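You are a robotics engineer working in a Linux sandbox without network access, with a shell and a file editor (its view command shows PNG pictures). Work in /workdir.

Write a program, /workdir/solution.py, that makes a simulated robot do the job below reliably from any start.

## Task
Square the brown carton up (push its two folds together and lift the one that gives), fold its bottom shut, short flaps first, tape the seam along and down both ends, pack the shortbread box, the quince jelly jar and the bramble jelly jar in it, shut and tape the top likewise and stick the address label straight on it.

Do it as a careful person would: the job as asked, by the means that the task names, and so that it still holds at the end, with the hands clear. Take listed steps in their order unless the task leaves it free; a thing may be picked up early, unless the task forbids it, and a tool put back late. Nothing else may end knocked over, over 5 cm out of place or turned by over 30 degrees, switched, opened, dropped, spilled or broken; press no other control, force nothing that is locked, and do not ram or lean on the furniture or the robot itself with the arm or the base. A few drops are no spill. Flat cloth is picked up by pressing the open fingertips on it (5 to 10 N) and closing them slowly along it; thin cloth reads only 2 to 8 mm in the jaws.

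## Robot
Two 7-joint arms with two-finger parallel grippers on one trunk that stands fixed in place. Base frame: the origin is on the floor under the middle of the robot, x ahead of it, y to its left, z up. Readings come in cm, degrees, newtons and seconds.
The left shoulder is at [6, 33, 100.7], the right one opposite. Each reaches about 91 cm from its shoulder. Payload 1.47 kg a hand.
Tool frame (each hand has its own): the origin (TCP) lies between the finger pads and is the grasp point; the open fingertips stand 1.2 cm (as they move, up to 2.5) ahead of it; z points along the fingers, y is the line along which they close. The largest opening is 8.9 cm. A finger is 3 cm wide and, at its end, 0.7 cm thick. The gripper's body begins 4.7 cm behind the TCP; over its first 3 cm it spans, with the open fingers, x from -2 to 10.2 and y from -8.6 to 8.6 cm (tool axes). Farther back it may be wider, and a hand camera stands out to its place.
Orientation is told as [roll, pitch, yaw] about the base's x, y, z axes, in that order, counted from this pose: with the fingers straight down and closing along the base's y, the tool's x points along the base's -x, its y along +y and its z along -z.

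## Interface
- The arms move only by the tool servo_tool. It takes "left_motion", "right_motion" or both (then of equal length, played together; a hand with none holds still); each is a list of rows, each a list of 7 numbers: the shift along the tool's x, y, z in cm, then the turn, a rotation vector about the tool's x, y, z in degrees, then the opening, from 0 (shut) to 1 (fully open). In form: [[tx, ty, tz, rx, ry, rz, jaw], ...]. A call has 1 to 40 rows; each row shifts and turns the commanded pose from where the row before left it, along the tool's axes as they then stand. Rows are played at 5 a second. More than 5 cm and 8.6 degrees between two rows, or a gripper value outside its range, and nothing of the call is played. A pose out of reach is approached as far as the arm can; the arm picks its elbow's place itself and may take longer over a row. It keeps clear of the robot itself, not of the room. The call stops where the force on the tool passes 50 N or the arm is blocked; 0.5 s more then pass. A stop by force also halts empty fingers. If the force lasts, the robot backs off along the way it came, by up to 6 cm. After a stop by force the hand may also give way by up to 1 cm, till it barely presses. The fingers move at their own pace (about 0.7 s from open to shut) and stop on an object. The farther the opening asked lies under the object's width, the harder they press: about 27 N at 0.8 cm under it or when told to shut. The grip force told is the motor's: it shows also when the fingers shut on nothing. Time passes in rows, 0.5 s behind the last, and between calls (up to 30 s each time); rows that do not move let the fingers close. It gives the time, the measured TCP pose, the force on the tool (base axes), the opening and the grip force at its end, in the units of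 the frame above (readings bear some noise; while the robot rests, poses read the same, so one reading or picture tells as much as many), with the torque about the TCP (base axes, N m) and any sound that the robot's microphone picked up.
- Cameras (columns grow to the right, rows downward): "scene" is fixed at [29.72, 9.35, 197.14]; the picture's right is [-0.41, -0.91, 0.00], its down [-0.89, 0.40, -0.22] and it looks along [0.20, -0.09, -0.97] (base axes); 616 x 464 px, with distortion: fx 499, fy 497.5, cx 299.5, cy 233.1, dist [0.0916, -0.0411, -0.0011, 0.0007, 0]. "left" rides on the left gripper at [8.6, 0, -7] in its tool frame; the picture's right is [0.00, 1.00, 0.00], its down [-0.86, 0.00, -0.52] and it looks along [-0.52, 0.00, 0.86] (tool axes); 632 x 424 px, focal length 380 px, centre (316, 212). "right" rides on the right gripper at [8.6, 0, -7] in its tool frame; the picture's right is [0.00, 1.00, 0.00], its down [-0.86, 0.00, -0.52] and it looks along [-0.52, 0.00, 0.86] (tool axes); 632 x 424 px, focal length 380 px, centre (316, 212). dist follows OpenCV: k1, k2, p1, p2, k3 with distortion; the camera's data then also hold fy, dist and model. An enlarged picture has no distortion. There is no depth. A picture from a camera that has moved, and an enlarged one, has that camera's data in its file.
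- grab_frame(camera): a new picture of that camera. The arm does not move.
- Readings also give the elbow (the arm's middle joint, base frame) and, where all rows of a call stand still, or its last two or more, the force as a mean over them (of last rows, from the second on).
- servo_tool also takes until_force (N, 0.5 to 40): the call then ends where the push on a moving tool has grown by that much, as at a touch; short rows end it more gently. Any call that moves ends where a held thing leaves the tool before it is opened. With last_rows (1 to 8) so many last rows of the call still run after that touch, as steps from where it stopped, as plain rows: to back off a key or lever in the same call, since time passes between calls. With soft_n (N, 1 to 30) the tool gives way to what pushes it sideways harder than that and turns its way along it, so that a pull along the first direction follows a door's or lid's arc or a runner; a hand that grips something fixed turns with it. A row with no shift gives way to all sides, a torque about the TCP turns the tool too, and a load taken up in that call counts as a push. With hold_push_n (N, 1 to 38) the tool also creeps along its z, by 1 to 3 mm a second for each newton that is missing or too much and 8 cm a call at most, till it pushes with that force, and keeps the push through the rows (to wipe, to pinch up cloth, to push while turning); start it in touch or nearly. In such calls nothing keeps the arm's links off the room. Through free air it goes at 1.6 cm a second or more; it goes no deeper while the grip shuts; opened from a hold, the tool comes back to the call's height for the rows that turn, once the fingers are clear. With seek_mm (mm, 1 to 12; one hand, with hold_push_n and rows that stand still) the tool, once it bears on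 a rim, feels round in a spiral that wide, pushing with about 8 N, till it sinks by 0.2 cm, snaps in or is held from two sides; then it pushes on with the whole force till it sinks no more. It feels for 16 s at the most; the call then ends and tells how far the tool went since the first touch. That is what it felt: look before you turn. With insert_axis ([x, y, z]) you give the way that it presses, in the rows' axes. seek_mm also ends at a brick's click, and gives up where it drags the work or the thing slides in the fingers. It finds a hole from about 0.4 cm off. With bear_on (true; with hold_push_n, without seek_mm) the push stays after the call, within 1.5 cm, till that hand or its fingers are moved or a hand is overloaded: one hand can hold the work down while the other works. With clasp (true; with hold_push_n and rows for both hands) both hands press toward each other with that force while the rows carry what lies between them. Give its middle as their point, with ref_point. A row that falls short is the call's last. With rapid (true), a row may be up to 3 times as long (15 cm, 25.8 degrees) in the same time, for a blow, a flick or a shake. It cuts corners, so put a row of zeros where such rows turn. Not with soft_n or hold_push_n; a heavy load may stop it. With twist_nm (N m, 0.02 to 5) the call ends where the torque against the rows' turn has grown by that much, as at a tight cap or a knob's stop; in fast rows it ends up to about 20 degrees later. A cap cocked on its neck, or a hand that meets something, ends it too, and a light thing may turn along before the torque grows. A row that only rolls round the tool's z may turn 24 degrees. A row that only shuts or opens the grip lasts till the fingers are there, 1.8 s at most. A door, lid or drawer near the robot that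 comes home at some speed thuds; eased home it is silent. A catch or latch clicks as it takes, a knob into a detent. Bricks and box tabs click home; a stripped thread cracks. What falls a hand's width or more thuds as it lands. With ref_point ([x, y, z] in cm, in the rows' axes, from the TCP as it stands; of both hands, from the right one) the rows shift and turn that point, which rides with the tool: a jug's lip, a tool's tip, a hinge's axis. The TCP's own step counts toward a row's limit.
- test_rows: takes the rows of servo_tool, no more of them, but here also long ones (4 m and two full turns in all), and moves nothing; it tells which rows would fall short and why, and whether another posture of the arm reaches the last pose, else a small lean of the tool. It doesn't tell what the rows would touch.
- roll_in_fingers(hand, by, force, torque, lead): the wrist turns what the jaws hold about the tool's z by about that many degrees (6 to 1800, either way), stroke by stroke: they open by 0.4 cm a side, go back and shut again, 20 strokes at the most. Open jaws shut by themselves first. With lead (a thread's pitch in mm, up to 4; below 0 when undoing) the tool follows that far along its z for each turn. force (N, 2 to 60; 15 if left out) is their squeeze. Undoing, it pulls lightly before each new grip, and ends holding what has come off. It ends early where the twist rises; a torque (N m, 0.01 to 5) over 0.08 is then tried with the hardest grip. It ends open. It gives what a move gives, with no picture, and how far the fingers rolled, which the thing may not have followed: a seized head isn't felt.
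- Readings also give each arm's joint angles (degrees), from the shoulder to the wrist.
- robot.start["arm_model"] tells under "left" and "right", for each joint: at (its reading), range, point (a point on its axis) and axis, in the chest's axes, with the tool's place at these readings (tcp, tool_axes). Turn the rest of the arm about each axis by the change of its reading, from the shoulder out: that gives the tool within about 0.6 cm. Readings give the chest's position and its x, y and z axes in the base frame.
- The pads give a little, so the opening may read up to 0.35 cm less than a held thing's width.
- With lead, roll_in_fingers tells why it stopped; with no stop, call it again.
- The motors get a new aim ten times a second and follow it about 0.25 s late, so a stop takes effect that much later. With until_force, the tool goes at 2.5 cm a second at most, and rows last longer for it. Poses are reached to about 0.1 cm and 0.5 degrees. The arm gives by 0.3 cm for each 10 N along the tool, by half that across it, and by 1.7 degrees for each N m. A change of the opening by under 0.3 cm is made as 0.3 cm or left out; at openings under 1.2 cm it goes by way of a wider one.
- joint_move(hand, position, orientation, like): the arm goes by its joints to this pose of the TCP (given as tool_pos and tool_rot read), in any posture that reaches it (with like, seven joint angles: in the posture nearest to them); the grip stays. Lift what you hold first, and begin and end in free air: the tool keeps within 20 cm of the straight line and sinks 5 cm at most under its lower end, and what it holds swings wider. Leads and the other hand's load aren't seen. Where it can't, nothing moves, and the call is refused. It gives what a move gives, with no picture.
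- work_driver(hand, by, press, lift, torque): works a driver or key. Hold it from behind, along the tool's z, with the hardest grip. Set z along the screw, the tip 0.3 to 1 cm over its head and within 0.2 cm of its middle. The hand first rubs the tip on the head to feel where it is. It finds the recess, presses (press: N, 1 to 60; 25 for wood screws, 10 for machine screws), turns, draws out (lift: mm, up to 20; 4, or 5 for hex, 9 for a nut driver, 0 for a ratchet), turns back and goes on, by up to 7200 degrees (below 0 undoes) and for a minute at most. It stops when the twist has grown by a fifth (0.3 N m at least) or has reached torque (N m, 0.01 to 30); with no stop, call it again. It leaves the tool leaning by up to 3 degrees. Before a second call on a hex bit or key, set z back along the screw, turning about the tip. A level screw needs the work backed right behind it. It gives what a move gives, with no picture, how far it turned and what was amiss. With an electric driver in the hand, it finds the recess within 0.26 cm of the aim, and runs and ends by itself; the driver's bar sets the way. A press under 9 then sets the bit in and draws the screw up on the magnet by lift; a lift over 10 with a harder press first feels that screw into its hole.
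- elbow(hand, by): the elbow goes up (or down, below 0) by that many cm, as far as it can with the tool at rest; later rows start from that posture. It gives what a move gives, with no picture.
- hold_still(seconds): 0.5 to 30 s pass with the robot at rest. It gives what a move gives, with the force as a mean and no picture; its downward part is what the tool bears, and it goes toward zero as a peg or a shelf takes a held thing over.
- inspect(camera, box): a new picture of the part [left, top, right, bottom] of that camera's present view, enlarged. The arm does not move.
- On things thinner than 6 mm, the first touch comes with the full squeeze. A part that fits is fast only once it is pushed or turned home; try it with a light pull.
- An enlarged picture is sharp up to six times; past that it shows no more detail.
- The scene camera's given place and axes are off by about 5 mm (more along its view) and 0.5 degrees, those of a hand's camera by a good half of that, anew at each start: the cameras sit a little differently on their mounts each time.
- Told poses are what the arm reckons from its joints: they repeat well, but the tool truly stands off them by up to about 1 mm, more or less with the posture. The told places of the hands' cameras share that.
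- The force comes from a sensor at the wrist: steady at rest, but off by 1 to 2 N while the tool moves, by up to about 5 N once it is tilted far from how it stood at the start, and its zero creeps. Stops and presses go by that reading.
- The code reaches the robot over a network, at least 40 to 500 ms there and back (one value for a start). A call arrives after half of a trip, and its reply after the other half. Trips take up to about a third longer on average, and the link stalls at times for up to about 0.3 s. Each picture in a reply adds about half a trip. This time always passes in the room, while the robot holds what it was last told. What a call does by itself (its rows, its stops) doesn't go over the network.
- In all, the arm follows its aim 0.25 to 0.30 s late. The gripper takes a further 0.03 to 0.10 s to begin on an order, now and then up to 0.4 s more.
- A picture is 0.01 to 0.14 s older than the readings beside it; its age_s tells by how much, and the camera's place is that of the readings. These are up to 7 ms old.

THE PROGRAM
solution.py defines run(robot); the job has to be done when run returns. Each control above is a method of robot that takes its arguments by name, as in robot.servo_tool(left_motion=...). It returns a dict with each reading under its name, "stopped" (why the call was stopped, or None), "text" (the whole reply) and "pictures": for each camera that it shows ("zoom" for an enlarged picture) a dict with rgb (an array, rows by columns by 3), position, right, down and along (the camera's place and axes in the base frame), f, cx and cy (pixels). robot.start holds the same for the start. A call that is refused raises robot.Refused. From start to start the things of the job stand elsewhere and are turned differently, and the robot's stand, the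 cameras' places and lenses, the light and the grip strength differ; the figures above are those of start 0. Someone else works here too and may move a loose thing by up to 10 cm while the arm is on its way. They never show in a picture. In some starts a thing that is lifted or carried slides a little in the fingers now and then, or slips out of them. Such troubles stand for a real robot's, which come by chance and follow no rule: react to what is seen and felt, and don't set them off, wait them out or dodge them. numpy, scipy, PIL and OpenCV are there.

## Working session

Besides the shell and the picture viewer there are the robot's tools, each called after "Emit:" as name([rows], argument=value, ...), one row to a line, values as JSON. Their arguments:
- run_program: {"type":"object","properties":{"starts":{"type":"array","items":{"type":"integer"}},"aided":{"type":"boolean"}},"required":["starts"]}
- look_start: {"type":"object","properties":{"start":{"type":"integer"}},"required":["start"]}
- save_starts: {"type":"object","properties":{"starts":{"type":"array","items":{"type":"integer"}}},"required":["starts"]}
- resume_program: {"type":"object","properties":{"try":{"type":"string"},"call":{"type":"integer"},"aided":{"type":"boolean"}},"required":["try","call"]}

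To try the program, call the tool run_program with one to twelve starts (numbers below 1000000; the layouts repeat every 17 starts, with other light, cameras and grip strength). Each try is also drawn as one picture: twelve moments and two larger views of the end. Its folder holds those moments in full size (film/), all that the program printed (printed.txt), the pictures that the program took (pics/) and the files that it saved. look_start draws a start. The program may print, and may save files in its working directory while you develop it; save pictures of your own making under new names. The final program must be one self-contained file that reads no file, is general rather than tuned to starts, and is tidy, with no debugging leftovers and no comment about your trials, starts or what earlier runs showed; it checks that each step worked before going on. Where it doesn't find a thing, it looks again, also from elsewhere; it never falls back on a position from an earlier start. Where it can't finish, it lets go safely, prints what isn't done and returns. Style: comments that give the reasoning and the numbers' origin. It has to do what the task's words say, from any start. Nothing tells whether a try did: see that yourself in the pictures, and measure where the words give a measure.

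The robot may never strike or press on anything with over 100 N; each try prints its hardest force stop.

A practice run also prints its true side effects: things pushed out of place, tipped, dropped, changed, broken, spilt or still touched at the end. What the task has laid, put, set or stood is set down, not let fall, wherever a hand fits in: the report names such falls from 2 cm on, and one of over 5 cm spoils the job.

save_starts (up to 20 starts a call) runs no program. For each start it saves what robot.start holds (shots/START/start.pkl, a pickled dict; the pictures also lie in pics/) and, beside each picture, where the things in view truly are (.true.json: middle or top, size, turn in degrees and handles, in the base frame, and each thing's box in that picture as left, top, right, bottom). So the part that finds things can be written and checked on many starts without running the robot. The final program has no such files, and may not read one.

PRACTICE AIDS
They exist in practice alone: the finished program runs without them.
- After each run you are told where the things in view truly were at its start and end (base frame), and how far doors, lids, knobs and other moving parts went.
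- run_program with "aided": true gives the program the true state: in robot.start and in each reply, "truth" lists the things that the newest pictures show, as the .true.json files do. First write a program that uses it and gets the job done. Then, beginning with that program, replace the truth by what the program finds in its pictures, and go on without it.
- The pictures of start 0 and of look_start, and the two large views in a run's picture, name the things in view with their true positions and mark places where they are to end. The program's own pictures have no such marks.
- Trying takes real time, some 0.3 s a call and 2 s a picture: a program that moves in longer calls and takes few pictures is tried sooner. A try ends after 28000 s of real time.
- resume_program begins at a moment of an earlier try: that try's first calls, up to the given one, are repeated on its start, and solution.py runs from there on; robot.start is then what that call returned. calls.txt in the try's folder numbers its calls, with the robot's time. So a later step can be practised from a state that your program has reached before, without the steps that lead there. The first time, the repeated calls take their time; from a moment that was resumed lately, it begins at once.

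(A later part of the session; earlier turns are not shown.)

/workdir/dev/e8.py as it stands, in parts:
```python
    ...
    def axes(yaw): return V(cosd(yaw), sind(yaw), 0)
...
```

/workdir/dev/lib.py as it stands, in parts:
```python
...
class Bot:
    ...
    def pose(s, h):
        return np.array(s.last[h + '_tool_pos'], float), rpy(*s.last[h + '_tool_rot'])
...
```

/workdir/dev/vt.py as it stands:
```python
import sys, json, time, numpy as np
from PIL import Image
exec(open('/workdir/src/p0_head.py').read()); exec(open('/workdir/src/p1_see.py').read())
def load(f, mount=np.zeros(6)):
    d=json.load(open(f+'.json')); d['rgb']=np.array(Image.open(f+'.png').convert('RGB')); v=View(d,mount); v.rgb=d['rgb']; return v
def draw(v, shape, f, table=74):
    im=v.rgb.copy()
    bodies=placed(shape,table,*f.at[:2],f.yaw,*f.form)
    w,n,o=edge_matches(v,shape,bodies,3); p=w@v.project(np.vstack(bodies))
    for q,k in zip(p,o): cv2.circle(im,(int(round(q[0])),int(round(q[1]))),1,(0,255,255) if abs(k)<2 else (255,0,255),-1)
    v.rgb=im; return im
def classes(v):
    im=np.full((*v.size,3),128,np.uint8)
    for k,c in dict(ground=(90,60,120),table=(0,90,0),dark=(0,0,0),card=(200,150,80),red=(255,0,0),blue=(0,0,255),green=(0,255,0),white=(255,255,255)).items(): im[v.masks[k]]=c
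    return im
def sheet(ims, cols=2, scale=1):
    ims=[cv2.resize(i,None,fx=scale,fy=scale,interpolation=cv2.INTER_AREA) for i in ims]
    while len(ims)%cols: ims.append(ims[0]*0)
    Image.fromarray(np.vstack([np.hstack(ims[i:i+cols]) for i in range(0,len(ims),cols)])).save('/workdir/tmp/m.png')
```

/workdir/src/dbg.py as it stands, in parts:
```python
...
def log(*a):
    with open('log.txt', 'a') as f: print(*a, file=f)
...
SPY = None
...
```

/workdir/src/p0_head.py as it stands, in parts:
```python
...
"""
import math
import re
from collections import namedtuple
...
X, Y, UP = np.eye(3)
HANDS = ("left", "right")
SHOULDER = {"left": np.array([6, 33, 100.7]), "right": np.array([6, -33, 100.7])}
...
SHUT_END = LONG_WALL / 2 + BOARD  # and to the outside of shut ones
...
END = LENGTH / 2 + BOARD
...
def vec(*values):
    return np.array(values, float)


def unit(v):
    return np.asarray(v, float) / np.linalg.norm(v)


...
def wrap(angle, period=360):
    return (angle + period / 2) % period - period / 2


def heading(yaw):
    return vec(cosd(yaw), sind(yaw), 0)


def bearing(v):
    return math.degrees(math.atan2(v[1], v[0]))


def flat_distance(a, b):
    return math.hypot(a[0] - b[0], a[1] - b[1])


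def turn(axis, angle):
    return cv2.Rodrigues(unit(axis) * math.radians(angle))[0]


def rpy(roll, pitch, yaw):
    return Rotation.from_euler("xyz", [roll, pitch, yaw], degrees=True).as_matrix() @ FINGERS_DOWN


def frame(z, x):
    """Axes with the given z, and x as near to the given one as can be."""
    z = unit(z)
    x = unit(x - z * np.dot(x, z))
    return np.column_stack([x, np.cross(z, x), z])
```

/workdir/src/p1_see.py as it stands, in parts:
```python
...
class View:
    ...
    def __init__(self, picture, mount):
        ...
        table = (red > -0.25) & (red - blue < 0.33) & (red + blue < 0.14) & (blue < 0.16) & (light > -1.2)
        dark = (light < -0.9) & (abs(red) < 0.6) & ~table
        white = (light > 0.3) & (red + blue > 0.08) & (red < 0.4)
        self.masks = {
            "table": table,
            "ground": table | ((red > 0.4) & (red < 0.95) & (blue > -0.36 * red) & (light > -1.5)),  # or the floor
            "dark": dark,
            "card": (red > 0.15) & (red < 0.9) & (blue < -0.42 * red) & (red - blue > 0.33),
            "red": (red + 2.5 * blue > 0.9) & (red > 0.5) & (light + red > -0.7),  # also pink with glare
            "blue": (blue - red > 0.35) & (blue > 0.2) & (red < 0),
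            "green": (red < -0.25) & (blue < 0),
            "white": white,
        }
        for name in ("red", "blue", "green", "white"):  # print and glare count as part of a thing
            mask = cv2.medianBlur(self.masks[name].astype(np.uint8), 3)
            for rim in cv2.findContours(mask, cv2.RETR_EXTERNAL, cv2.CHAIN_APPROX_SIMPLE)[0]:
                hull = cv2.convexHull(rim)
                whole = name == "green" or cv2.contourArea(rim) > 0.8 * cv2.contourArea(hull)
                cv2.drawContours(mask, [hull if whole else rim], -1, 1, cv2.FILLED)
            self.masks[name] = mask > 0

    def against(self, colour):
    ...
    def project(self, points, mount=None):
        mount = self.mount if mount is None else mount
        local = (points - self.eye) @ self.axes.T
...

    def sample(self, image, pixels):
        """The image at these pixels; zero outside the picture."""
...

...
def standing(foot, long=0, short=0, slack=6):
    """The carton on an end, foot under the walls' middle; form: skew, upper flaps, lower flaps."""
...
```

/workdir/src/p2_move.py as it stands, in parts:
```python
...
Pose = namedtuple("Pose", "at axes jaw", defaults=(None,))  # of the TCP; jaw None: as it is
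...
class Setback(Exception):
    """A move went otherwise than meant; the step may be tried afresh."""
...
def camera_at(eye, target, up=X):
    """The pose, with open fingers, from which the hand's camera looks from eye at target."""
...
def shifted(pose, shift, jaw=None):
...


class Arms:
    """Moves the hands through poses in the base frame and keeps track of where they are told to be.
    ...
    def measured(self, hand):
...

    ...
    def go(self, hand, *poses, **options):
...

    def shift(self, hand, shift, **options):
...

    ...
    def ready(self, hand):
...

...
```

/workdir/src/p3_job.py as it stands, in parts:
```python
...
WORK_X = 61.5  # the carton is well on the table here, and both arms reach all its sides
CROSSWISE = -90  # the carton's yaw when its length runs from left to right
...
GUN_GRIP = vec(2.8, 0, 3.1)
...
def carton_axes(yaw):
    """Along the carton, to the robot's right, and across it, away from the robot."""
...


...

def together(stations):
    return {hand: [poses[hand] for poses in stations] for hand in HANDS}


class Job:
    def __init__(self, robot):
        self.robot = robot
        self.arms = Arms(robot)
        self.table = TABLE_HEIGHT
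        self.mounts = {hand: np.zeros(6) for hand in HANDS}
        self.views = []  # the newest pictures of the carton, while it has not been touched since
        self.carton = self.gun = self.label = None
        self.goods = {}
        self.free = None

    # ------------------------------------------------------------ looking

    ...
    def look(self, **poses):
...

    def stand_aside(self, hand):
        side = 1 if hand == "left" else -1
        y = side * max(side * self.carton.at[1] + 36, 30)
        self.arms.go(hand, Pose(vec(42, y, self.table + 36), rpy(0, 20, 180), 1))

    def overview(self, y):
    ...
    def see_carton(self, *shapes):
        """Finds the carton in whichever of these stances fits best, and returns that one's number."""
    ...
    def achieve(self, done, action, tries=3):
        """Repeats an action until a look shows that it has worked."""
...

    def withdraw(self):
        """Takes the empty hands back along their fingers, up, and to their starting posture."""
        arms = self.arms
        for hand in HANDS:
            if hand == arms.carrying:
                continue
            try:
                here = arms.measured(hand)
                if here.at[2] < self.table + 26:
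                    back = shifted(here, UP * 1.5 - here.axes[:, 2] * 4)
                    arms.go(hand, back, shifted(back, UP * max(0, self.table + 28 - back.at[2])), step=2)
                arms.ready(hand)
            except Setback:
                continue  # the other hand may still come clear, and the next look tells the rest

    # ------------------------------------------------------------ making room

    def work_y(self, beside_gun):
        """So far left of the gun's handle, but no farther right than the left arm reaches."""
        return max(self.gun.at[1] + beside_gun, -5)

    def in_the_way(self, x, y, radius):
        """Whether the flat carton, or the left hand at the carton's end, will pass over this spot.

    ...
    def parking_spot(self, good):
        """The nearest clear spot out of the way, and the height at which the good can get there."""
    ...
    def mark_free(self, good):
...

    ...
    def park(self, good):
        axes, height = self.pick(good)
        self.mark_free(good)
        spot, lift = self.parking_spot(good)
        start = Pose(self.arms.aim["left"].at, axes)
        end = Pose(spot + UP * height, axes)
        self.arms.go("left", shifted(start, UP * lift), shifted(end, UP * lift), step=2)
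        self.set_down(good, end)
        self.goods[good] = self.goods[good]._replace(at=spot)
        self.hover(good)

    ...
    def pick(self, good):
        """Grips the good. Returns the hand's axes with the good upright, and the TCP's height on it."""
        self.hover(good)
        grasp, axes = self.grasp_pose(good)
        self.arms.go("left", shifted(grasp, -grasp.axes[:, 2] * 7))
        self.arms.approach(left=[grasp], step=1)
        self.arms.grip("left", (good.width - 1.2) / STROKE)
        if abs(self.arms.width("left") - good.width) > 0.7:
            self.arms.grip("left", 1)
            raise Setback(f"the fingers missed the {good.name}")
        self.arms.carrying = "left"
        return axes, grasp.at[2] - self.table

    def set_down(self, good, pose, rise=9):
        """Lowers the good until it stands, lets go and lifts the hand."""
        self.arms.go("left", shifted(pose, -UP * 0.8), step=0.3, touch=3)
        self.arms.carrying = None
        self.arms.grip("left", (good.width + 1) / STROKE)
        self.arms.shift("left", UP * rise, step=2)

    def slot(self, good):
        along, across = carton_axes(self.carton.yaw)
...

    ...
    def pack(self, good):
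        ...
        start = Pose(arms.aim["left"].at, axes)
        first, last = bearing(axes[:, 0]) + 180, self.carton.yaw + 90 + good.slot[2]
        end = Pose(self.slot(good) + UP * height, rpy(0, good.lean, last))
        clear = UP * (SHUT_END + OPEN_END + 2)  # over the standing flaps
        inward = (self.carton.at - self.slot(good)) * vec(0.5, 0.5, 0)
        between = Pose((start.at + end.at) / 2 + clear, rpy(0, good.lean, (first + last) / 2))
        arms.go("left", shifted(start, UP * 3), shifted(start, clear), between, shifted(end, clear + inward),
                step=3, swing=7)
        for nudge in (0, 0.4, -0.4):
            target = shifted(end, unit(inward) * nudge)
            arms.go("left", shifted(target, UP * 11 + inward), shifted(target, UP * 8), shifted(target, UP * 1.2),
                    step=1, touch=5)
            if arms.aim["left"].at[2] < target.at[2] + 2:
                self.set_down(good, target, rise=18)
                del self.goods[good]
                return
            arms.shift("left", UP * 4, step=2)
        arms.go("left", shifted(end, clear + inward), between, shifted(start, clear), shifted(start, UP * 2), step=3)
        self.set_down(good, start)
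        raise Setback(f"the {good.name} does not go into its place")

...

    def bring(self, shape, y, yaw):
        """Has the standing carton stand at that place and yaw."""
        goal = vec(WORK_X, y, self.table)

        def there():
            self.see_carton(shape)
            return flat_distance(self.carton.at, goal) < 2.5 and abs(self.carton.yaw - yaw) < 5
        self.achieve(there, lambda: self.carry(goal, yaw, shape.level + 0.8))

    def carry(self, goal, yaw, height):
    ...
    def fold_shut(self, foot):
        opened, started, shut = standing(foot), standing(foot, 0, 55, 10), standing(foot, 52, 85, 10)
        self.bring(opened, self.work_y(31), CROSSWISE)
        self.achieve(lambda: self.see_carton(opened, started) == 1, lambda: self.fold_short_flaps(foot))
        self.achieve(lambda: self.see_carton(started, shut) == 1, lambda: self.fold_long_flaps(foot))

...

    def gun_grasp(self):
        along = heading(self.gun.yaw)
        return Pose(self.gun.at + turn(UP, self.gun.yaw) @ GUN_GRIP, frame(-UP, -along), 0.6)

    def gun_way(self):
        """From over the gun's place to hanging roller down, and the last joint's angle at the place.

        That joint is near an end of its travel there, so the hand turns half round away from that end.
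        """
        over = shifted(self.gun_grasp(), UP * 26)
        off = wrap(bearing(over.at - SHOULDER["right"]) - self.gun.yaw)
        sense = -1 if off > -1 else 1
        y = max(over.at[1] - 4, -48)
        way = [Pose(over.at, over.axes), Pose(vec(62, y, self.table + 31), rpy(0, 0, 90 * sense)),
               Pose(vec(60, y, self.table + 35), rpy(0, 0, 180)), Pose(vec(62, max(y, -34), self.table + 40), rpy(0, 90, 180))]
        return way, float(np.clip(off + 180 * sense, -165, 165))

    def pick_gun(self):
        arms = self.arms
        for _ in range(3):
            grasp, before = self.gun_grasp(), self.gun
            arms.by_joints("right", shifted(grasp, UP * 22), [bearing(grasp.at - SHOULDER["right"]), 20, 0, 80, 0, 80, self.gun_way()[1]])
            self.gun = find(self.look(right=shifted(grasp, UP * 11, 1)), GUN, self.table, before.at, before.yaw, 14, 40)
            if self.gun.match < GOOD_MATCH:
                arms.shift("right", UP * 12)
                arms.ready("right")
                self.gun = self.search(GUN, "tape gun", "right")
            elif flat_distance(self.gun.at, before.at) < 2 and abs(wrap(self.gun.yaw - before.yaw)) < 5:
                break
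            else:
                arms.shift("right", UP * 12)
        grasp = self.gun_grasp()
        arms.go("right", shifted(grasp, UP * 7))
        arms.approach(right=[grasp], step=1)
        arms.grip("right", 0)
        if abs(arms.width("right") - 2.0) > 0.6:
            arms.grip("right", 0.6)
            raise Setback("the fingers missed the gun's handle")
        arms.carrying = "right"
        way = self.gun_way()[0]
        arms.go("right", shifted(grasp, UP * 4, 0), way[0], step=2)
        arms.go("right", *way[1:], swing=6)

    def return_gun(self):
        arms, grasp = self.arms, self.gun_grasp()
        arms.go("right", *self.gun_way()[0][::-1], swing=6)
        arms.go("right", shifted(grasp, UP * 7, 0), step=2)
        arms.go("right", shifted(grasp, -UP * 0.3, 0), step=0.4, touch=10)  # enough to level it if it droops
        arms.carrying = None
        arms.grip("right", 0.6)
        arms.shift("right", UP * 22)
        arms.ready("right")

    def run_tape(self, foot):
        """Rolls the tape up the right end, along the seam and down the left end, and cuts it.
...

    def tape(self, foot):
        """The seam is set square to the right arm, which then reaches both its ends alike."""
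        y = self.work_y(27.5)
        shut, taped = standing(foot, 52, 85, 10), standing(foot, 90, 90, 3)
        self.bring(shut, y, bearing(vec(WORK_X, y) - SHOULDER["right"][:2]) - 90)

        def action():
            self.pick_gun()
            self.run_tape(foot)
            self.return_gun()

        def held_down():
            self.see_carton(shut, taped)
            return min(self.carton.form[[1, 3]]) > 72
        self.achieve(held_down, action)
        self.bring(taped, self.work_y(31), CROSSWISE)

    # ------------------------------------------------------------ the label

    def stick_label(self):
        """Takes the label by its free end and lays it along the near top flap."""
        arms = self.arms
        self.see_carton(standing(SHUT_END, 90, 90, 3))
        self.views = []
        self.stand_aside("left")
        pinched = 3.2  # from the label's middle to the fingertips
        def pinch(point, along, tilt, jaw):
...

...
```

View /workdir/tmp/m.png

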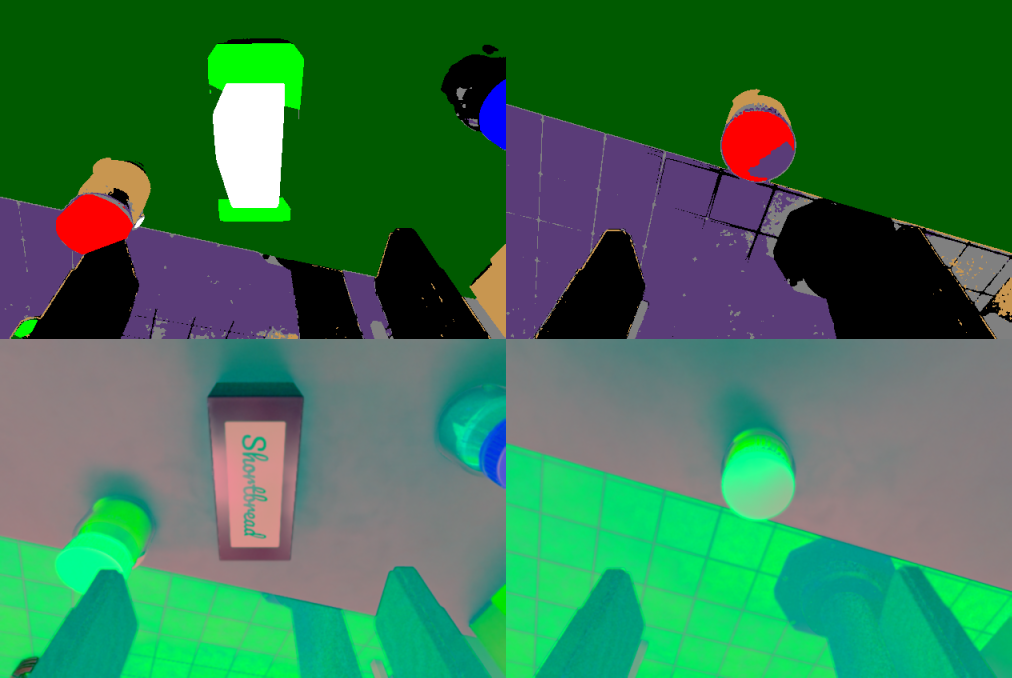

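```bash
cd /workdir; python - <<'EOF'
p='src/p1_see.py'; s=open(p).read()
s=s.replace('''            "red": (red + 2.5 * blue > 0.9) & (red > 0.5) & (light + red > -0.7),  # also pink with glare
''','''            "red": ((red + 2.5 * blue > 0.9) & (red > 0.5) & (light + red > -0.7)
                    | (red > 0.38) & (blue > 0.08) & (light > -0.2)),  # or pink with glare
''')
s=s.replace('''        for name in ("red", "blue", "green", "white"):  # print and glare count as part of a thing
            mask = cv2.medianBlur(self.masks[name].astype(np.uint8), 3)
            for rim in cv2.findContours(mask, cv2.RETR_EXTERNAL, cv2.CHAIN_APPROX_SIMPLE)[0]:
                hull = cv2.convexHull(rim)
                whole = name == "green" or cv2.contourArea(rim) > 0.8 * cv2.contourArea(hull)
                cv2.drawContours(mask, [hull if whole else rim], -1, 1, cv2.FILLED)
            self.masks[name] = mask > 0
''','''        for name in ("red", "blue", "white"):  # print and glare count as part of a thing
            mask = cv2.medianBlur(self.masks[name].astype(np.uint8), 3)
            for rim in cv2.findContours(mask, cv2.RETR_EXTERNAL, cv2.CHAIN_APPROX_SIMPLE)[0]:
                hull = cv2.convexHull(rim)
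                whole = cv2.contourArea(rim) > 0.8 * cv2.contourArea(hull)
                cv2.drawContours(mask, [hull if whole else rim], -1, 1, cv2.FILLED)
            self.masks[name] = mask > 0
        # The box is green round white panels, which join its parts where glare has split them.
        green = cv2.medianBlur(self.masks["green"].astype(np.uint8), 3)
        _, patches = cv2.connectedComponents(cv2.dilate(green | self.masks["white"], np.ones((5, 5), np.uint8)))
        for patch in np.unique(patches[green > 0]):
            cv2.fillConvexPoly(green, cv2.convexHull(cv2.findNonZero(green * (patches == patch))), 1)
        self.masks["green"] = green > 0
''')
open(p,'w').write(s)

p='src/p3_job.py'; s=open(p).read()
a=s.index('    def tape(self, foot):'); b=s.index('    # ------------------------------------------------------------ the label')
s=s[:a]+'''    def tape_holds(self, foot):
        """Whether tape covers the whole seam, on both flaps, and runs 3 cm down both ends."""
        along, across = carton_axes(self.carton.yaw)
        top = self.carton.at + UP * (foot + SHUT_END)
        ends = {"left": -along, "right": along}
        views = self.look(**{hand: camera_at(top + out * 25 - across * 12 + UP * 25, top + out * 4 - across * 2)
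                             for hand, out in ends.items()})

        def taped(view, places, offsets):
            """Tape is more orange than card by 0.7 to 1.1; glare may halve that."""
            orange = view.red - view.blue
            strip, card = (view.sample(orange, view.project(np.array([[p + across * x for x in xs] for p in places])))
                           for xs in (offsets, (-5.3, 5.3)))
            return strip - card.min(1, keepdims=True) > 0.35

        seam = [top + along * s for s in np.linspace(-9.5, 9.5, 20)]
        covered = np.any([taped(view, seam, (-0.8, 0.8)) for view in views], 0).mean()
        down = [taped(view, [top + out * END - UP * z for z in (1, 2, 3)], (-1, 0, 1)).any(1).all()
                for view, out in zip(views, ends.values())]
        return covered > 0.9 and all(down)

    def tape(self, foot):
        """The seam is set square to the right arm, which then reaches both its ends alike."""
        y = self.work_y(27.5)
        stances = standing(foot, 52, 85, 10), standing(foot, 90, 90, 3)

        def action():
            self.bring(stances, y, bearing(vec(WORK_X, y) - SHOULDER["right"][:2]) - 90)
            self.views = []
            self.pick_gun()
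            self.run_tape(foot)
            self.return_gun()

        def done():
            self.bring(stances, self.work_y(31), CROSSWISE)
            return self.tape_holds(foot)
        self.achieve(done, action)

'''+s[b:]
s=s.replace('''    def bring(self, shape, y, yaw):
        """Has the standing carton stand at that place and yaw."""''','''    def bring(self, stances, y, yaw):
        """Has the carton, which is in one of these upright stances, stand at that place and yaw."""''')
s=s.replace('''            self.see_carton(shape)
            return flat_distance(self.carton.at, goal) < 2.5''','''            self.see_carton(*stances)
            return flat_distance(self.carton.at, goal) < 2.5''')
s=s.replace('self.carry(goal, yaw, shape.level + 0.8)','self.carry(goal, yaw, stances[0].level + 0.8)')
s=s.replace('self.bring(opened, self.work_y(31), CROSSWISE)','self.bring([opened], self.work_y(31), CROSSWISE)')
s=s.replace('''        for nudge in (0, 0.4, -0.4):
            target = shifted(end, unit(inward) * nudge)''','''        for nudge in (0, 0.5, -0.5):  # the carton's width is the tight measure
            target = shifted(end, carton_axes(self.carton.yaw)[1] * nudge)''')
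open(p,'w').write(s)
EOF
python dev/v6.py | head -4; python dev/v2.py 2>&1 | tail -22 | cut -c1-200
```

```text
v395_left Found(at=array([64.89704081, 41.27020586, 74.        ]), yaw=np.float64(17.000710848212158), form=array([], dtype=float64), match=np.float64(1.0))
v415_left Found(at=array([56.73731758, 50.03015718, 74.        ]), yaw=np.float64(-2.6630214902494322), form=array([], dtype=float64), match=np.float64(1.0))
v398_left Found(at=array([64.87848981, 41.45112999, 74.        ]), yaw=np.float64(17.306209706774055), form=array([], dtype=float64), match=np.float64(1.0))
v418_left Found(at=array([56.4535079 , 49.95672392, 74.        ]), yaw=np.float64(0.862244407897452), form=array([], dtype=float64), match=np.float64(1.0))
5 [ 65.44 -17.38  74.  ] -130.1 0.9886978607435005 [ 2.7  0.1 -0.  -0.1  0.   0.   0.   0.   0.1] 0.8705918788909912
[ 0.21 -0.07 -0.21] [ 0.11 -0.22  0.56]
[-0.07 -0.06  0.07] [-0.07 -0.15  0.25]
   red tape gun  | [0.08 0.25] -0.4 m0.90 | [-0.01  0.01] -0.1 m1.00
   address label  | [0.01 0.5 ] -0.9 m0.50 | [0.   0.08] -0.3 m1.00
   shortbread box  | [0.03 0.12] 0.6 m1.00 | [ 0.03 -0.03] 0.5 m1.00
   quince jelly jar  | [-0.03  0.14] 0.0 m0.99 | [-0.07 -0.04] 0.0 m1.00
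   bramble jelly jar  | [-0.1   0.07] 0.0 m1.00
12 [63.04  5.6  74.  ] -94.0 0.9138212766272436 [63.1, 5.5, 74.2] -93.0
   red tape gun  | [0.19 0.36] -0.1 m0.94 | [0.2  0.27] -0.0 m1.00
   address label  | [-0.    0.31] 0.3 m1.00 | [0.01 0.4 ] 0.6 m1.00
   shortbread box  | [ 0.21 -0.37] 0.5 m1.00 | [ 0.27 -0.01] -1.4 m0.94
   quince jelly jar  | [ 0.32 -0.27] 0.0 m0.99 | [ 0.21 -0.31] 0.0 m0.99
   bramble jelly jar  | [ 0.4  -0.52] 0.0 m1.00
12 [63.06  5.48 74.  ] -93.7 0.9718109646465538 [ 2.3  0.   0.   0.   0.  -0.1  0.  -0.2 -0. ] 0.8500850200653076
[0.38 0.07 0.25] [ 0.2  -0.17  0.67]
[ 0.06  0.21 -0.04] [-0.35  0.05 -0.35]
   red tape gun  | [0.14 0.15] -0.1 m0.89 | [0.13 0.05] -0.0 m1.00
   address label  | [-0.11  0.21] 0.3 m1.00 | [0.04 0.12] 0.5 m1.00
   shortbread box  | [-0.17  0.01] 0.1 m1.00 | [0.02 0.07] 0.1 m1.00
   quince jelly jar  | [-0.09  0.04] 0.0 m1.00 | [-0.05  0.04] 0.0 m1.00
   bramble jelly jar  | [-0.12 -0.12] 0.0 m1.00
```

```bash
cd /workdir; src/mk from=064:4
```

```text
064_start17 call 370
```

Emit:
resume_program(try="064_start17", call=370, aided=true)

```text
start 17: the program ran to its end; ended at 1253 s after 243 calls; force stops 0; side effects: none; picture: runs/065_start17/film.png
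truly, at the start (base frame, cm): brown carton middle [69.4, 10.8, 74.2], turned -93.0 degrees; shortbread box middle [64.6, 41.2, 76.2], turned -163.0 degrees; brown carton inside top [65.5, 11.0, 80.3], turned -93.0 degrees; quince jelly jar middle [55.6, 31.9, 77.0], turned -65.0 degrees; bramble jelly jar middle [71.6, 27.9, 77.0], turned -4.0 degrees; address label middle [62.9, -43.2, 81.5], turned -75.0 degrees; brown carton right bottom flap middle [61.4, -5.4, 74.4], turned to -0.0 degrees (shut 90.0, open 0.0); brown carton back bottom flap middle [61.3, -0.9, 75.0], turned to 0.0 degrees (shut 90.0, open 0.0); brown carton left bottom flap middle [62.4, 15.6, 74.8], turned to 0.0 degrees (shut 90.0, open 0.0); brown carton front bottom flap middle [61.8, 11.1, 74.2], turned to 0.0 degrees (shut 90.0, open 0.0); brown carton back wall middle [68.9, -1.2, 75.0], turned to 178.0 degrees (shut 90.0, open 0.0); brown carton left wall middle [69.6, 15.3, 74.8], turned to 2.0 degrees (shut 90.0, open 0.0); red tape gun middle [71.9, -23.8, 76.9], turned 5.0 degrees; brown carton back top flap middle [76.5, -1.5, 75.0], turned to 0.0 degrees (shut 90.0, open 0.0); brown carton left top flap middle [76.9, 15.0, 74.8], turned to 0.0 degrees (shut 90.0, open 0.0)
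truly, at the end (base frame, cm): brown carton middle [67.8, 4.5, 78.7], turned -90.0 degrees; address label middle [58.8, 4.6, 83.5], turned 0.0 degrees; brown carton left top flap middle [61.7, 12.1, 82.9], turned to 89.8 degrees (shut 90.0, open 0.0); brown carton left wall middle [61.7, 15.2, 78.7], turned to 89.6 degrees (shut 90.0, open 0.0); brown carton right top flap middle [61.5, -3.1, 82.9], turned to 89.8 degrees (shut 90.0, open 0.0); brown carton right wall middle [61.5, -6.2, 78.7], turned to 89.6 degrees (shut 90.0, open 0.0); brown carton back top flap middle [58.5, 4.5, 83.3], turned to 90.2 degrees (shut 90.0, open 0.0); brown carton back wall middle [55.4, 4.5, 78.7], turned to 90.4 degrees (shut 90.0, open 0.0); label stand middle [65.5, -42.5, 77.7], turned -75.0 degrees; brown carton front top flap middle [64.7, 4.5, 83.3], turned to 90.2 degrees (shut 90.0, open 0.0); red tape gun middle [72.3, -25.0, 76.9], turned -2.0 degrees
truly, parts that move: brown carton right bottom flap turns from 90 (shut) to 0 (open) degrees: -0 at the start, -0 to 90 on the way, 89.6 at the end; brown carton back bottom flap turns from 90 (shut) to 0 (open) degrees: 0 at the start, 0 to 90.4 on the way, 90 at the end; brown carton left bottom flap turns from 90 (shut) to 0 (open) degrees: 0 at the start, 0 to 90 on the way, 89.6 at the end; brown carton front bottom flap turns from 90 (shut) to 0 (open) degrees: 0 at the start, 0 to 90.4 on the way, 90 at the end; brown carton back wall turns from 90 (shut) to 0 (open) degrees: 178 at the start, 89.9 to 178 on the way, 90.4 at the end; brown carton left wall turns from 90 (shut) to 0 (open) degrees: 2 at the start, 2 to 90.1 on the way, 89.6 at the end; brown carton back top flap turns from 90 (shut) to 0 (open) degrees: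 0 at the start, 0 to 90.5 on the way, 90.2 at the end; brown carton left top flap turns from 90 (shut) to 0 (open) degrees: 0 at the start, -2.5 to 114.1 on the way, 89.8 at the end
The carton is packed, taped and labelled.
```

```bash
cd /workdir; ls runs | tail -3; src/lg 065 "=====|FIT|TRUE|!!|REFUSED|leant|reach|blocked|limit|thud|TOUCH" | cut -c1-170
```

```text
063_start17
064_start17
065_start17
===== 4 packing call 370
   FIT card lv10.6 [90, 90, 90] -> [61.53, 4.71] -89.9 [89.0, 91.0, 90.0, 90.0, 90.0, 0.0, -1.0, 0.0, 1.0] m0.92
   FIT card lv6.5 [90, 0, 0] -> [65.16, 4.5] -90.4 [88.0, 0.0, 0.0, -0.0, 0.0, 90.0, 90.0, 90.0, 90.0] m0.72
   TRUE [55.3, 4.5, 84.6] -90.0 90 bbf=90 bw=90 fbf=90 lbf=90 lw=90 rbf=90 rw=90
   FIT card lv10.6 [90, 90, 90] -> [56.9, 4.19] -90.1 [90.0, 90.0, 90.0, 87.0, 90.0, -10.0, 2.0, 0.0, -2.0] m0.71
   FIT card lv6.5 [90, 0, 0] -> [60.13, 4.45] -89.7 [91.0, -0.0, 0.0, 0.0, 0.0, 90.0, 90.0, 90.0, 90.0] m0.99
   TRUE [60.1, 4.4, 86.5] -90.0 180 bbf=90 fbf=90 lbf=90 lw=90 rbf=90 rw=90
   FIT card lv6.5 [90, 0, 0] -> [60.13, 4.45] -89.7 [91.0, -0.0, 0.0, 0.0, 0.0, 90.0, 90.0, 90.0, 90.0] m0.99
   FIT card lv4.9 [90, 0, 0] -> [55.81, 4.41] -90.0 [90.0, -4.0, -13.0, -9.0, 19.0, 90.0, 90.0, 90.0, 90.0] m0.73
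   FIT card lv6.5 [90, 0, 0] -> [63.72, 4.59] -89.6 [88.0, 0.0, 0.0, -0.0, -0.0, 90.0, 90.0, 90.0, 90.0] m0.70
   FIT card lv4.9 [90, 0, 0] -> [60.14, 4.71] -89.4 [90.0, 2.0, 4.0, 2.0, 2.0, 90.0, 90.0, 90.0, 90.0] m0.93
   TRUE [66.3, 4.7, 78.7] -90.0 90 bbf=90 bw=90 lbf=90 lw=90 rbf=90 rw=90
   FIT card lv4.9 [90, 0, 0] -> [60.18, 4.75] -89.4 [90.0, 2.0, 3.0, 3.0, 1.0, 90.0, 90.0, 90.0, 90.0] m0.92
   TRUE [66.3, 4.7, 78.7] -90.0 90 bbf=90 bw=90 lbf=90 lw=90 rbf=90 rw=90
   FIT green lv3.0 [] -> [64.62, 41.48] 17.1 [] m1.00
   FIT green lv3.0 [] -> [60.21, 1.7] 0.8 [] m0.59
   FIT card lv4.9 [90, 0, 0] -> [60.27, 4.33] -89.0 [90.0, 1.0, 1.0, 2.0, 1.0, 90.0, 90.0, 90.0, 90.0] m0.87
   TRUE [66.3, 4.3, 78.7] -90.0 90 bbf=90 bw=90 fbf=90 lbf=90 lw=90 rbf=90 rw=90
   FIT red lv5.5 [] -> [56.45, 50.22] 0.4 [] m0.97
   FIT red lv5.5 [] -> [63.28, 7.39] -0.9 [] m1.00
   FIT card lv4.9 [90, 0, 0] -> [60.2, 4.55] -89.3 [90.0, 2.0, 2.0, 2.0, 0.0, 90.0, 90.0, 90.0, 90.0] m0.85
   TRUE [66.3, 4.5, 78.7] -90.0 90 bbf=90 bw=90 fbf=90 lbf=90 lw=90 rbf=90 rw=90
   FIT blue lv5.5 [] -> [71.76, 28.13] 1.9 [] m1.00
   FIT blue lv5.5 [] -> [57.46, 7.2] -0.5 [] m1.00
===== 5 folding the top call 443
   FIT card lv4.9 [90, 0, 0] -> [60.19, 4.66] -89.5 [90.0, 2.0, 3.0, 2.0, 1.0, 90.0, 90.0, 90.0, 90.0] m0.85
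   TRUE [66.3, 4.6, 78.7] -90.0 90 bbf=90 bw=90 fbf=90 lbf=90 lw=90 rbf=90 rw=90
   FIT card lv4.9 [90, 0, 0] -> [60.19, 4.66] -89.5 [90.0, 2.0, 3.0, 2.0, 1.0, 90.0, 90.0, 90.0, 90.0] m0.85
   FIT card lv4.9 [90, 0, 55] -> [60.19, 4.65] -89.5 [90.0, 2.0, 55.0, 2.0, 55.0, 90.0, 90.0, 90.0, 90.0] m0.67
   FIT card lv4.9 [90, 0, 0] -> [60.17, 4.64] -89.5 [90.0, 1.0, 7.0, 2.0, 5.0, 90.0, 90.0, 90.0, 90.0] m0.59
   FIT card lv4.9 [90, 0, 55] -> [60.18, 4.62] -89.4 [90.0, -0.0, 58.0, 2.0, 59.0, 90.0, 90.0, 90.0, 90.0] m0.87
   TRUE [66.3, 4.6, 78.7] -90.0 90 bbf=90 bw=90 lbf=90 ltf=51 lw=90 rbf=90 rtf=50 rw=90
   FIT card lv4.9 [90, 0, 55] -> [60.18, 4.62] -89.4 [90.0, -0.0, 58.0, 2.0, 59.0, 90.0, 90.0, 90.0, 90.0] m0.87
   FIT card lv4.9 [90, 52, 85] -> [60.17, 4.66] -89.5 [90.0, 92.0, 94.0, 92.0, 90.0, 90.0, 90.0, 90.0, 90.0] m0.56
   FIT card lv4.9 [90, 0, 55] -> [60.04, 4.58] -89.3 [90.0, 49.0, 56.0, -5.0, 56.0, 90.0, 90.0, 90.0, 90.0] m0.38
   FIT card lv4.9 [90, 52, 85] -> [59.89, 4.62] -89.4 [90.0, 54.0, 87.0, 55.0, 87.0, 90.0, 90.0, 90.0, 90.0] m0.95
   TRUE [66.2, 4.6, 78.7] -89.0 90 bbf=90 btf=48 bw=90 fbf=90 ftf=52 lbf=90 ltf=87 lw=90 rbf=90 rtf=86 rw=90
===== 6 taping the top call 480
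   FIT card lv4.9 [90, 52, 85] -> [59.89, 4.62] -89.4 [90.0, 54.0, 87.0, 55.0, 87.0, 90.0, 90.0, 90.0, 90.0] m0.95
   FIT card lv4.9 [90, 90, 90] -> [59.97, 4.59] -89.4 [90.0, 90.0, 90.0, 91.0, 90.0, 90.0, 90.0, 90.0, 90.0] m0.87
   FIT card lv4.9 [90, 52, 85] -> [59.88, 4.6] -89.4 [90.0, 54.0, 87.0, 54.0, 86.0, 90.0, 90.0, 90.0, 90.0] m0.95
   FIT card lv4.9 [90, 90, 90] -> [59.96, 4.6] -89.4 [90.0, 90.0, 90.0, 91.0, 90.0, 90.0, 90.0, 90.0, 90.0] m0.87
   TRUE [66.2, 4.6, 78.7] -89.0 90 bbf=90 btf=48 bw=90 fbf=90 ftf=52 lbf=90 ltf=87 lw=90 rbf=90 rtf=86 rw=90
   FIT card lv4.9 [90, 52, 85] -> [61.7, 1.1] -58.8 [90.0, 51.0, 87.0, 54.0, 84.0, 90.0, 90.0, 90.0, 90.0] m0.90
   FIT card lv4.9 [90, 90, 90] -> [61.69, 1.1] -58.8 [90.0, 91.0, 90.0, 93.0, 90.0, 90.0, 90.0, 90.0, 90.0] m0.89
   TRUE [67.0, 4.2, 78.7] -59.0 90 bbf=90 btf=48 bw=90 fbf=90 ftf=51 lbf=90 ltf=86 lw=90 rbf=90 rtf=86 rw=90
   FIT red lv5.0 [] -> [62.91, -26.5] -2.1 [] m0.93
   FIT red lv5.0 [] -> [62.87, -26.49] -2.0 [] m0.93
554 [1095] run_tape:1287 R 49.5,21.2,97.0 F 0,1,-4 w2.2 right hand out of reach, approached as far as the arm can: row 3 (row 3: the arm would meet the other arm; short b
555 [1096] run_tape:1287 R 49.5,21.2,97.0 F 0,1,-4 w2.2 right hand out of reach, approached as far as the arm can: row 1 (row 1: the arm would meet the other arm; short b
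   FIT card lv4.9 [90, 52, 85] -> [61.63, 1.11] -58.9 [91.0, 68.0, 83.0, 83.0, 84.0, 90.0, 90.0, 90.0, 90.0] m0.94
   FIT card lv4.9 [90, 90, 90] -> [61.64, 1.11] -58.9 [90.0, 89.0, 90.0, 90.0, 90.0, 90.0, 90.0, 90.0, 90.0] m0.99
   TRUE [67.0, 4.2, 78.7] -59.0 90 bbf=90 btf=90 bw=90 fbf=90 ftf=90 lbf=90 ltf=90 lw=90 rbf=90 rtf=90 rw=90
   FIT card lv4.9 [90, 52, 85] -> [61.52, 4.68] -90.2 [90.0, 83.0, 81.0, 83.0, 81.0, 90.0, 90.0, 90.0, 90.0] m0.99
   FIT card lv4.9 [90, 90, 90] -> [61.53, 4.67] -90.2 [90.0, 88.0, 90.0, 87.0, 90.0, 90.0, 90.0, 90.0, 90.0] m1.00
   TRUE [67.8, 4.5, 78.7] -90.0 90 bbf=90 btf=90 bw=90 fbf=90 ftf=90 lbf=90 ltf=90 lw=90 rbf=90 rtf=90 rw=90
===== 7 sticking the label on call 580
   FIT card lv4.9 [90, 90, 90] -> [61.53, 4.67] -90.2 [90.0, 88.0, 90.0, 87.0, 90.0, 90.0, 90.0, 90.0, 90.0] m1.00
   TRUE [67.8, 4.5, 78.7] -90.0 90 bbf=90 btf=90 bw=90 fbf=90 ftf=90 lbf=90 ltf=90 lw=90 rbf=90 rtf=90 rw=90
   FIT white lv7.5 [8.0] -> [62.78, -42.96] 15.1 [7.7] m1.00
===== end 613
```

View /workdir/runs/065_start17/film.png

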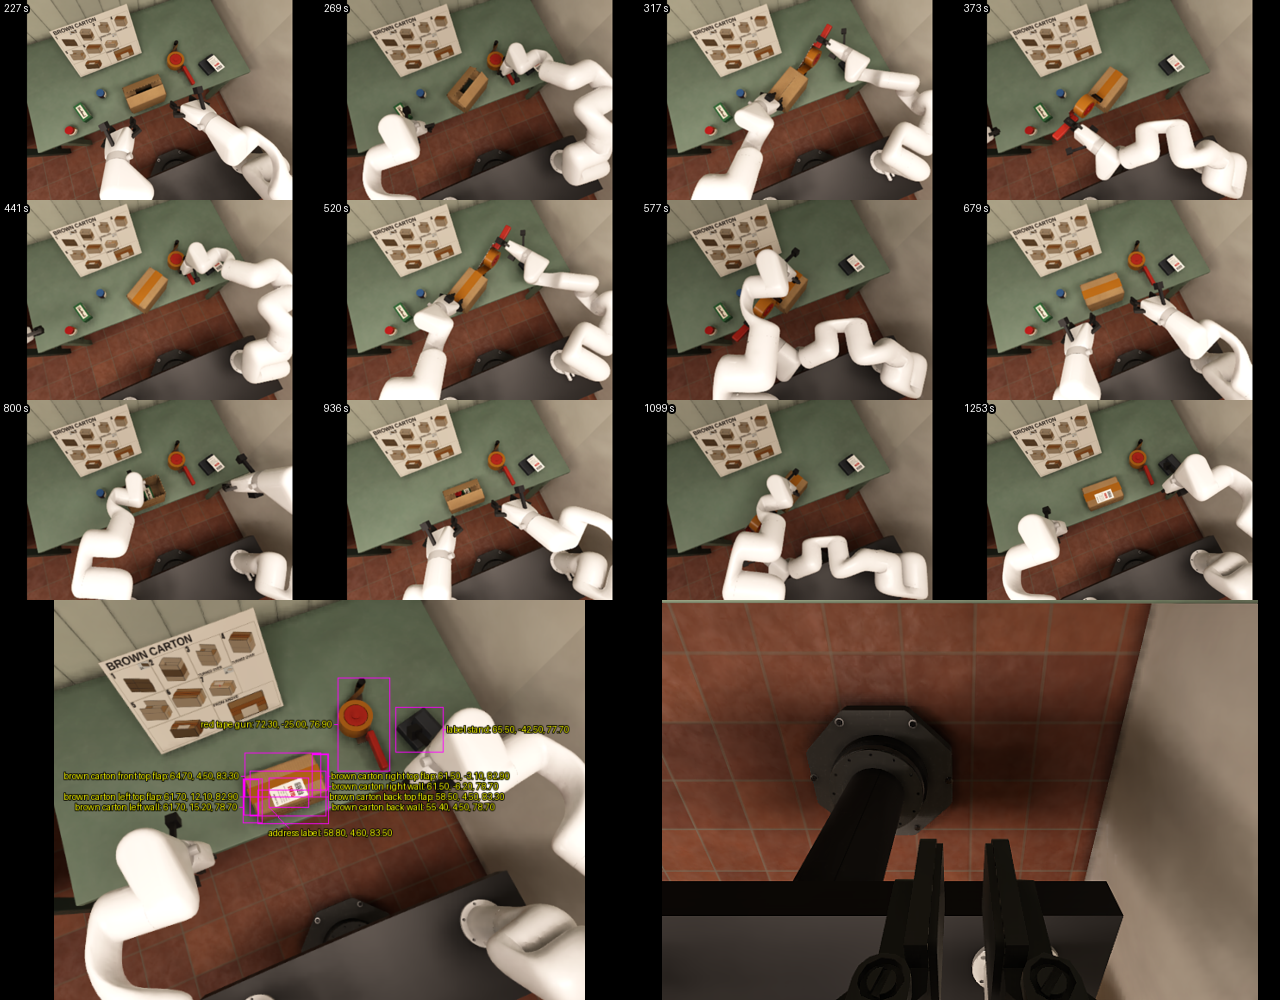

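```bash
cd /workdir; python - <<'EOF'
p='src/p3_job.py'; s=open(p).read()
a=s.index('    def withdraw(self):'); b=s.index('    # ------------------------------------------------------------ making room')
s=s[:a]+'''    def withdraw(self):
        """Brings both hands clear and empty. What one of them still carries goes back to its place."""
        arms = self.arms
        for hand in sorted(HANDS, key=lambda h: h == arms.carrying):
            with contextlib.suppress(Setback):  # the other hand may still come clear
                if hand == arms.carrying:
                    self.put_back()
                here = arms.measured(hand)
                if here.at[2] < self.table + 26:
                    back = shifted(here, UP * 1.5 - here.axes[:, 2] * 4)
                    arms.go(hand, back, shifted(back, UP * max(0, self.table + 28 - back.at[2])), step=2)
                if arms.carrying:
                    self.stand_aside(hand, 50)
        for hand in HANDS:
            with contextlib.suppress(Setback):
                arms.ready(hand)

'''+s[b:]
s=s.replace('''    def stand_aside(self, hand):
        side = 1 if hand == "left" else -1
        y = side * max(side * self.carton.at[1] + 36, 30)
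        self.arms.go(hand, Pose(vec(42, y, self.table + 36), rpy(0, 20, 180), 1))
''','''    def stand_aside(self, hand, room=36):
        side = 1 if hand == "left" else -1
        y = side * max(side * self.carton.at[1] + room, 30)
        self.arms.go(hand, Pose(vec(45, y, self.table + 37), rpy(0, 20, 180), 1))
''')
s=s.replace('''        self.free = None

''','''        self.free = None  # the plan's cells where the table is bare
        self.put_back = None  # takes what a hand carries back to where it came from

''',1)
s=s.replace('''        self.arms.carrying = "left"
        return axes, grasp.at[2] - self.table
''','''        self.arms.carrying = "left"
        start = Pose(grasp.at, axes)

        def put_back():
            here, high = self.arms.aim["left"], self.table + 26
            self.arms.go("left", shifted(here, UP * max(0, high - here.at[2])),
                         shifted(start, UP * (high - start.at[2])), shifted(start, UP * 2), step=3)
            self.set_down(good, start)
        self.put_back = put_back
        return start
''')
s=s.replace('''"""Grips the good. Returns the hand's axes with the good upright, and the TCP's height on it."""''','''"""Grips the good. Returns the hand's pose there, turned so that the good hangs upright."""''')
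s=s.replace('''        axes, height = self.pick(good)
        self.mark_free(good)
        spot, lift = self.parking_spot(good)
        start = Pose(self.arms.aim["left"].at, axes)
        end = Pose(spot + UP * height, axes)
''','''        start = self.pick(good)
        self.mark_free(good)
        spot, lift = self.parking_spot(good)
        end = start._replace(at=vec(*spot[:2], start.at[2]))
''')
s=s.replace('''        axes, height = self.pick(good)
        start = Pose(arms.aim["left"].at, axes)
        first, last = bearing(axes[:, 0]) + 180, self.carton.yaw + 90 + good.slot[2]
        end = Pose(self.slot(good) + UP * height, rpy(0, good.lean, last))
''','''        start = self.pick(good)
        first, last = bearing(start.axes[:, 0]) + 180, self.carton.yaw + 90 + good.slot[2]
        end = Pose(self.slot(good) + UP * (start.at[2] - self.table), rpy(0, good.lean, last))
''')
s=s.replace('''        arms.go("left", shifted(end, clear + inward), between, shifted(start, clear), shifted(start, UP * 2), step=3)
        self.set_down(good, start)
        raise Setback(f"the {good.name} does not go into its place")''','''        arms.go("left", shifted(end, clear + inward), between, step=3)
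        raise Setback(f"the {good.name} does not go into its place")''')
# gun
s=s.replace('''    def gun_grasp(self):
        along = heading(self.gun.yaw)
        return Pose(self.gun.at + turn(UP, self.gun.yaw) @ GUN_GRIP, frame(-UP, -along), 0.6)

    def gun_way(self):''','''    def gun_way(self, gun):''')
s=s.replace('''        over = shifted(self.gun_grasp(), UP * 26)
        off = wrap(bearing(over.at - SHOULDER["right"]) - self.gun.yaw)''','''        over = shifted(gun_grasp(gun), UP * 26)
        off = wrap(bearing(over.at - SHOULDER["right"]) - gun.yaw)''')
s=s.replace('''grasp, before = self.gun_grasp(), self.gun''','''grasp, before = gun_grasp(self.gun), self.gun''')
s=s.replace('self.gun_way()[1]])','self.gun_way(before)[1]])')
s=s.replace('''        grasp = self.gun_grasp()
        arms.go("right", shifted(grasp, UP * 7))''','''        grasp = gun_grasp(self.gun)
        arms.go("right", shifted(grasp, UP * 7))''')
s=s.replace('''        arms.carrying = "right"
        way = self.gun_way()[0]
''','''        arms.carrying, self.put_back = "right", self.return_gun
        self.gun_home = self.gun_home or self.gun
        way = self.gun_way(self.gun)[0]
''')
s=s.replace('''        arms, grasp = self.arms, self.gun_grasp()
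        arms.go("right", *self.gun_way()[0][::-1], swing=6)
''','''        """Lays the gun down where it was first taken up, from wherever the hand is."""
        arms, grasp, here = self.arms, gun_grasp(self.gun_home), self.arms.aim["right"]
        way = self.gun_way(self.gun_home)[0]
        nearest = int(np.argmax([np.trace(pose.axes.T @ here.axes) for pose in way]))
        low = way[nearest].at[2] - here.at[2]
        arms.go("right", shifted(here, UP * max(0, low)), *way[nearest::-1], swing=6)
''')
s=s.replace('''        arms.shift("right", UP * 22)
        arms.ready("right")
''','''        arms.shift("right", UP * 22)
        arms.ready("right")
        self.gun = self.gun_home
''')
s=s.replace('self.carton = self.gun = self.label = None','self.carton = self.gun = self.gun_home = self.label = None')
s=s.replace('''def together(stations):''','''def gun_grasp(gun):
    return Pose(gun.at + turn(UP, gun.yaw) @ GUN_GRIP, frame(-UP, -heading(gun.yaw)), 0.6)


def together(stations):''')
s=s.replace('''        arms.carrying = "right"
        arms.go("right", pinch(tip + UP * 6''','''        arms.carrying, self.put_back = "right", lambda: None
        arms.go("right", pinch(tip + UP * 6''')
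open(p,'w').write(s)
p='src/p0_head.py'; s=open(p).read()
s=s.replace('import math\n','import contextlib\nimport math\n')
open(p,'w').write(s)
EOF
cat > src/x2.py <<'EOF'
# logs the held thing's true pose in the hand after each call
_move = Arms.move
HELD = {}
def move(self, *a, **o):
    hand = self.carrying
    try: return _move(self, *a, **o)
    finally:
        if hand and hand in o:
            r = SPY.r.grab_frame(camera=hand); SPY.n += 1; P = self.measured(hand)
            ts = [t for t in r.get('truth') or [] if any(k in t['name'] for k in ('gun', 'jar', 'box', 'address'))]
            if ts:
                t = min(ts, key=lambda t: np.linalg.norm(vec(*(t.get('handles') or [t['centre']])[0]) - P.at))
                q = np.concatenate([P.axes.T @ (vec(*c) - P.at) for c in [t['centre']] + (t.get('handles') or [])[:1]])
                old = HELD.get(t['name'])
                if old is None or len(old) != len(q) or abs(q - old).max() > 0.35 or not self.carrying:
                    HELD[t['name']] = q; log('   HELD', SPY.n, t['name'], np.round(q, 1).tolist(), 'tilt', t['tilt'], t['centre'], t['yaw'])
Arms.move = move
EOF
src/mk x2.py
```

```text
(no output)
```

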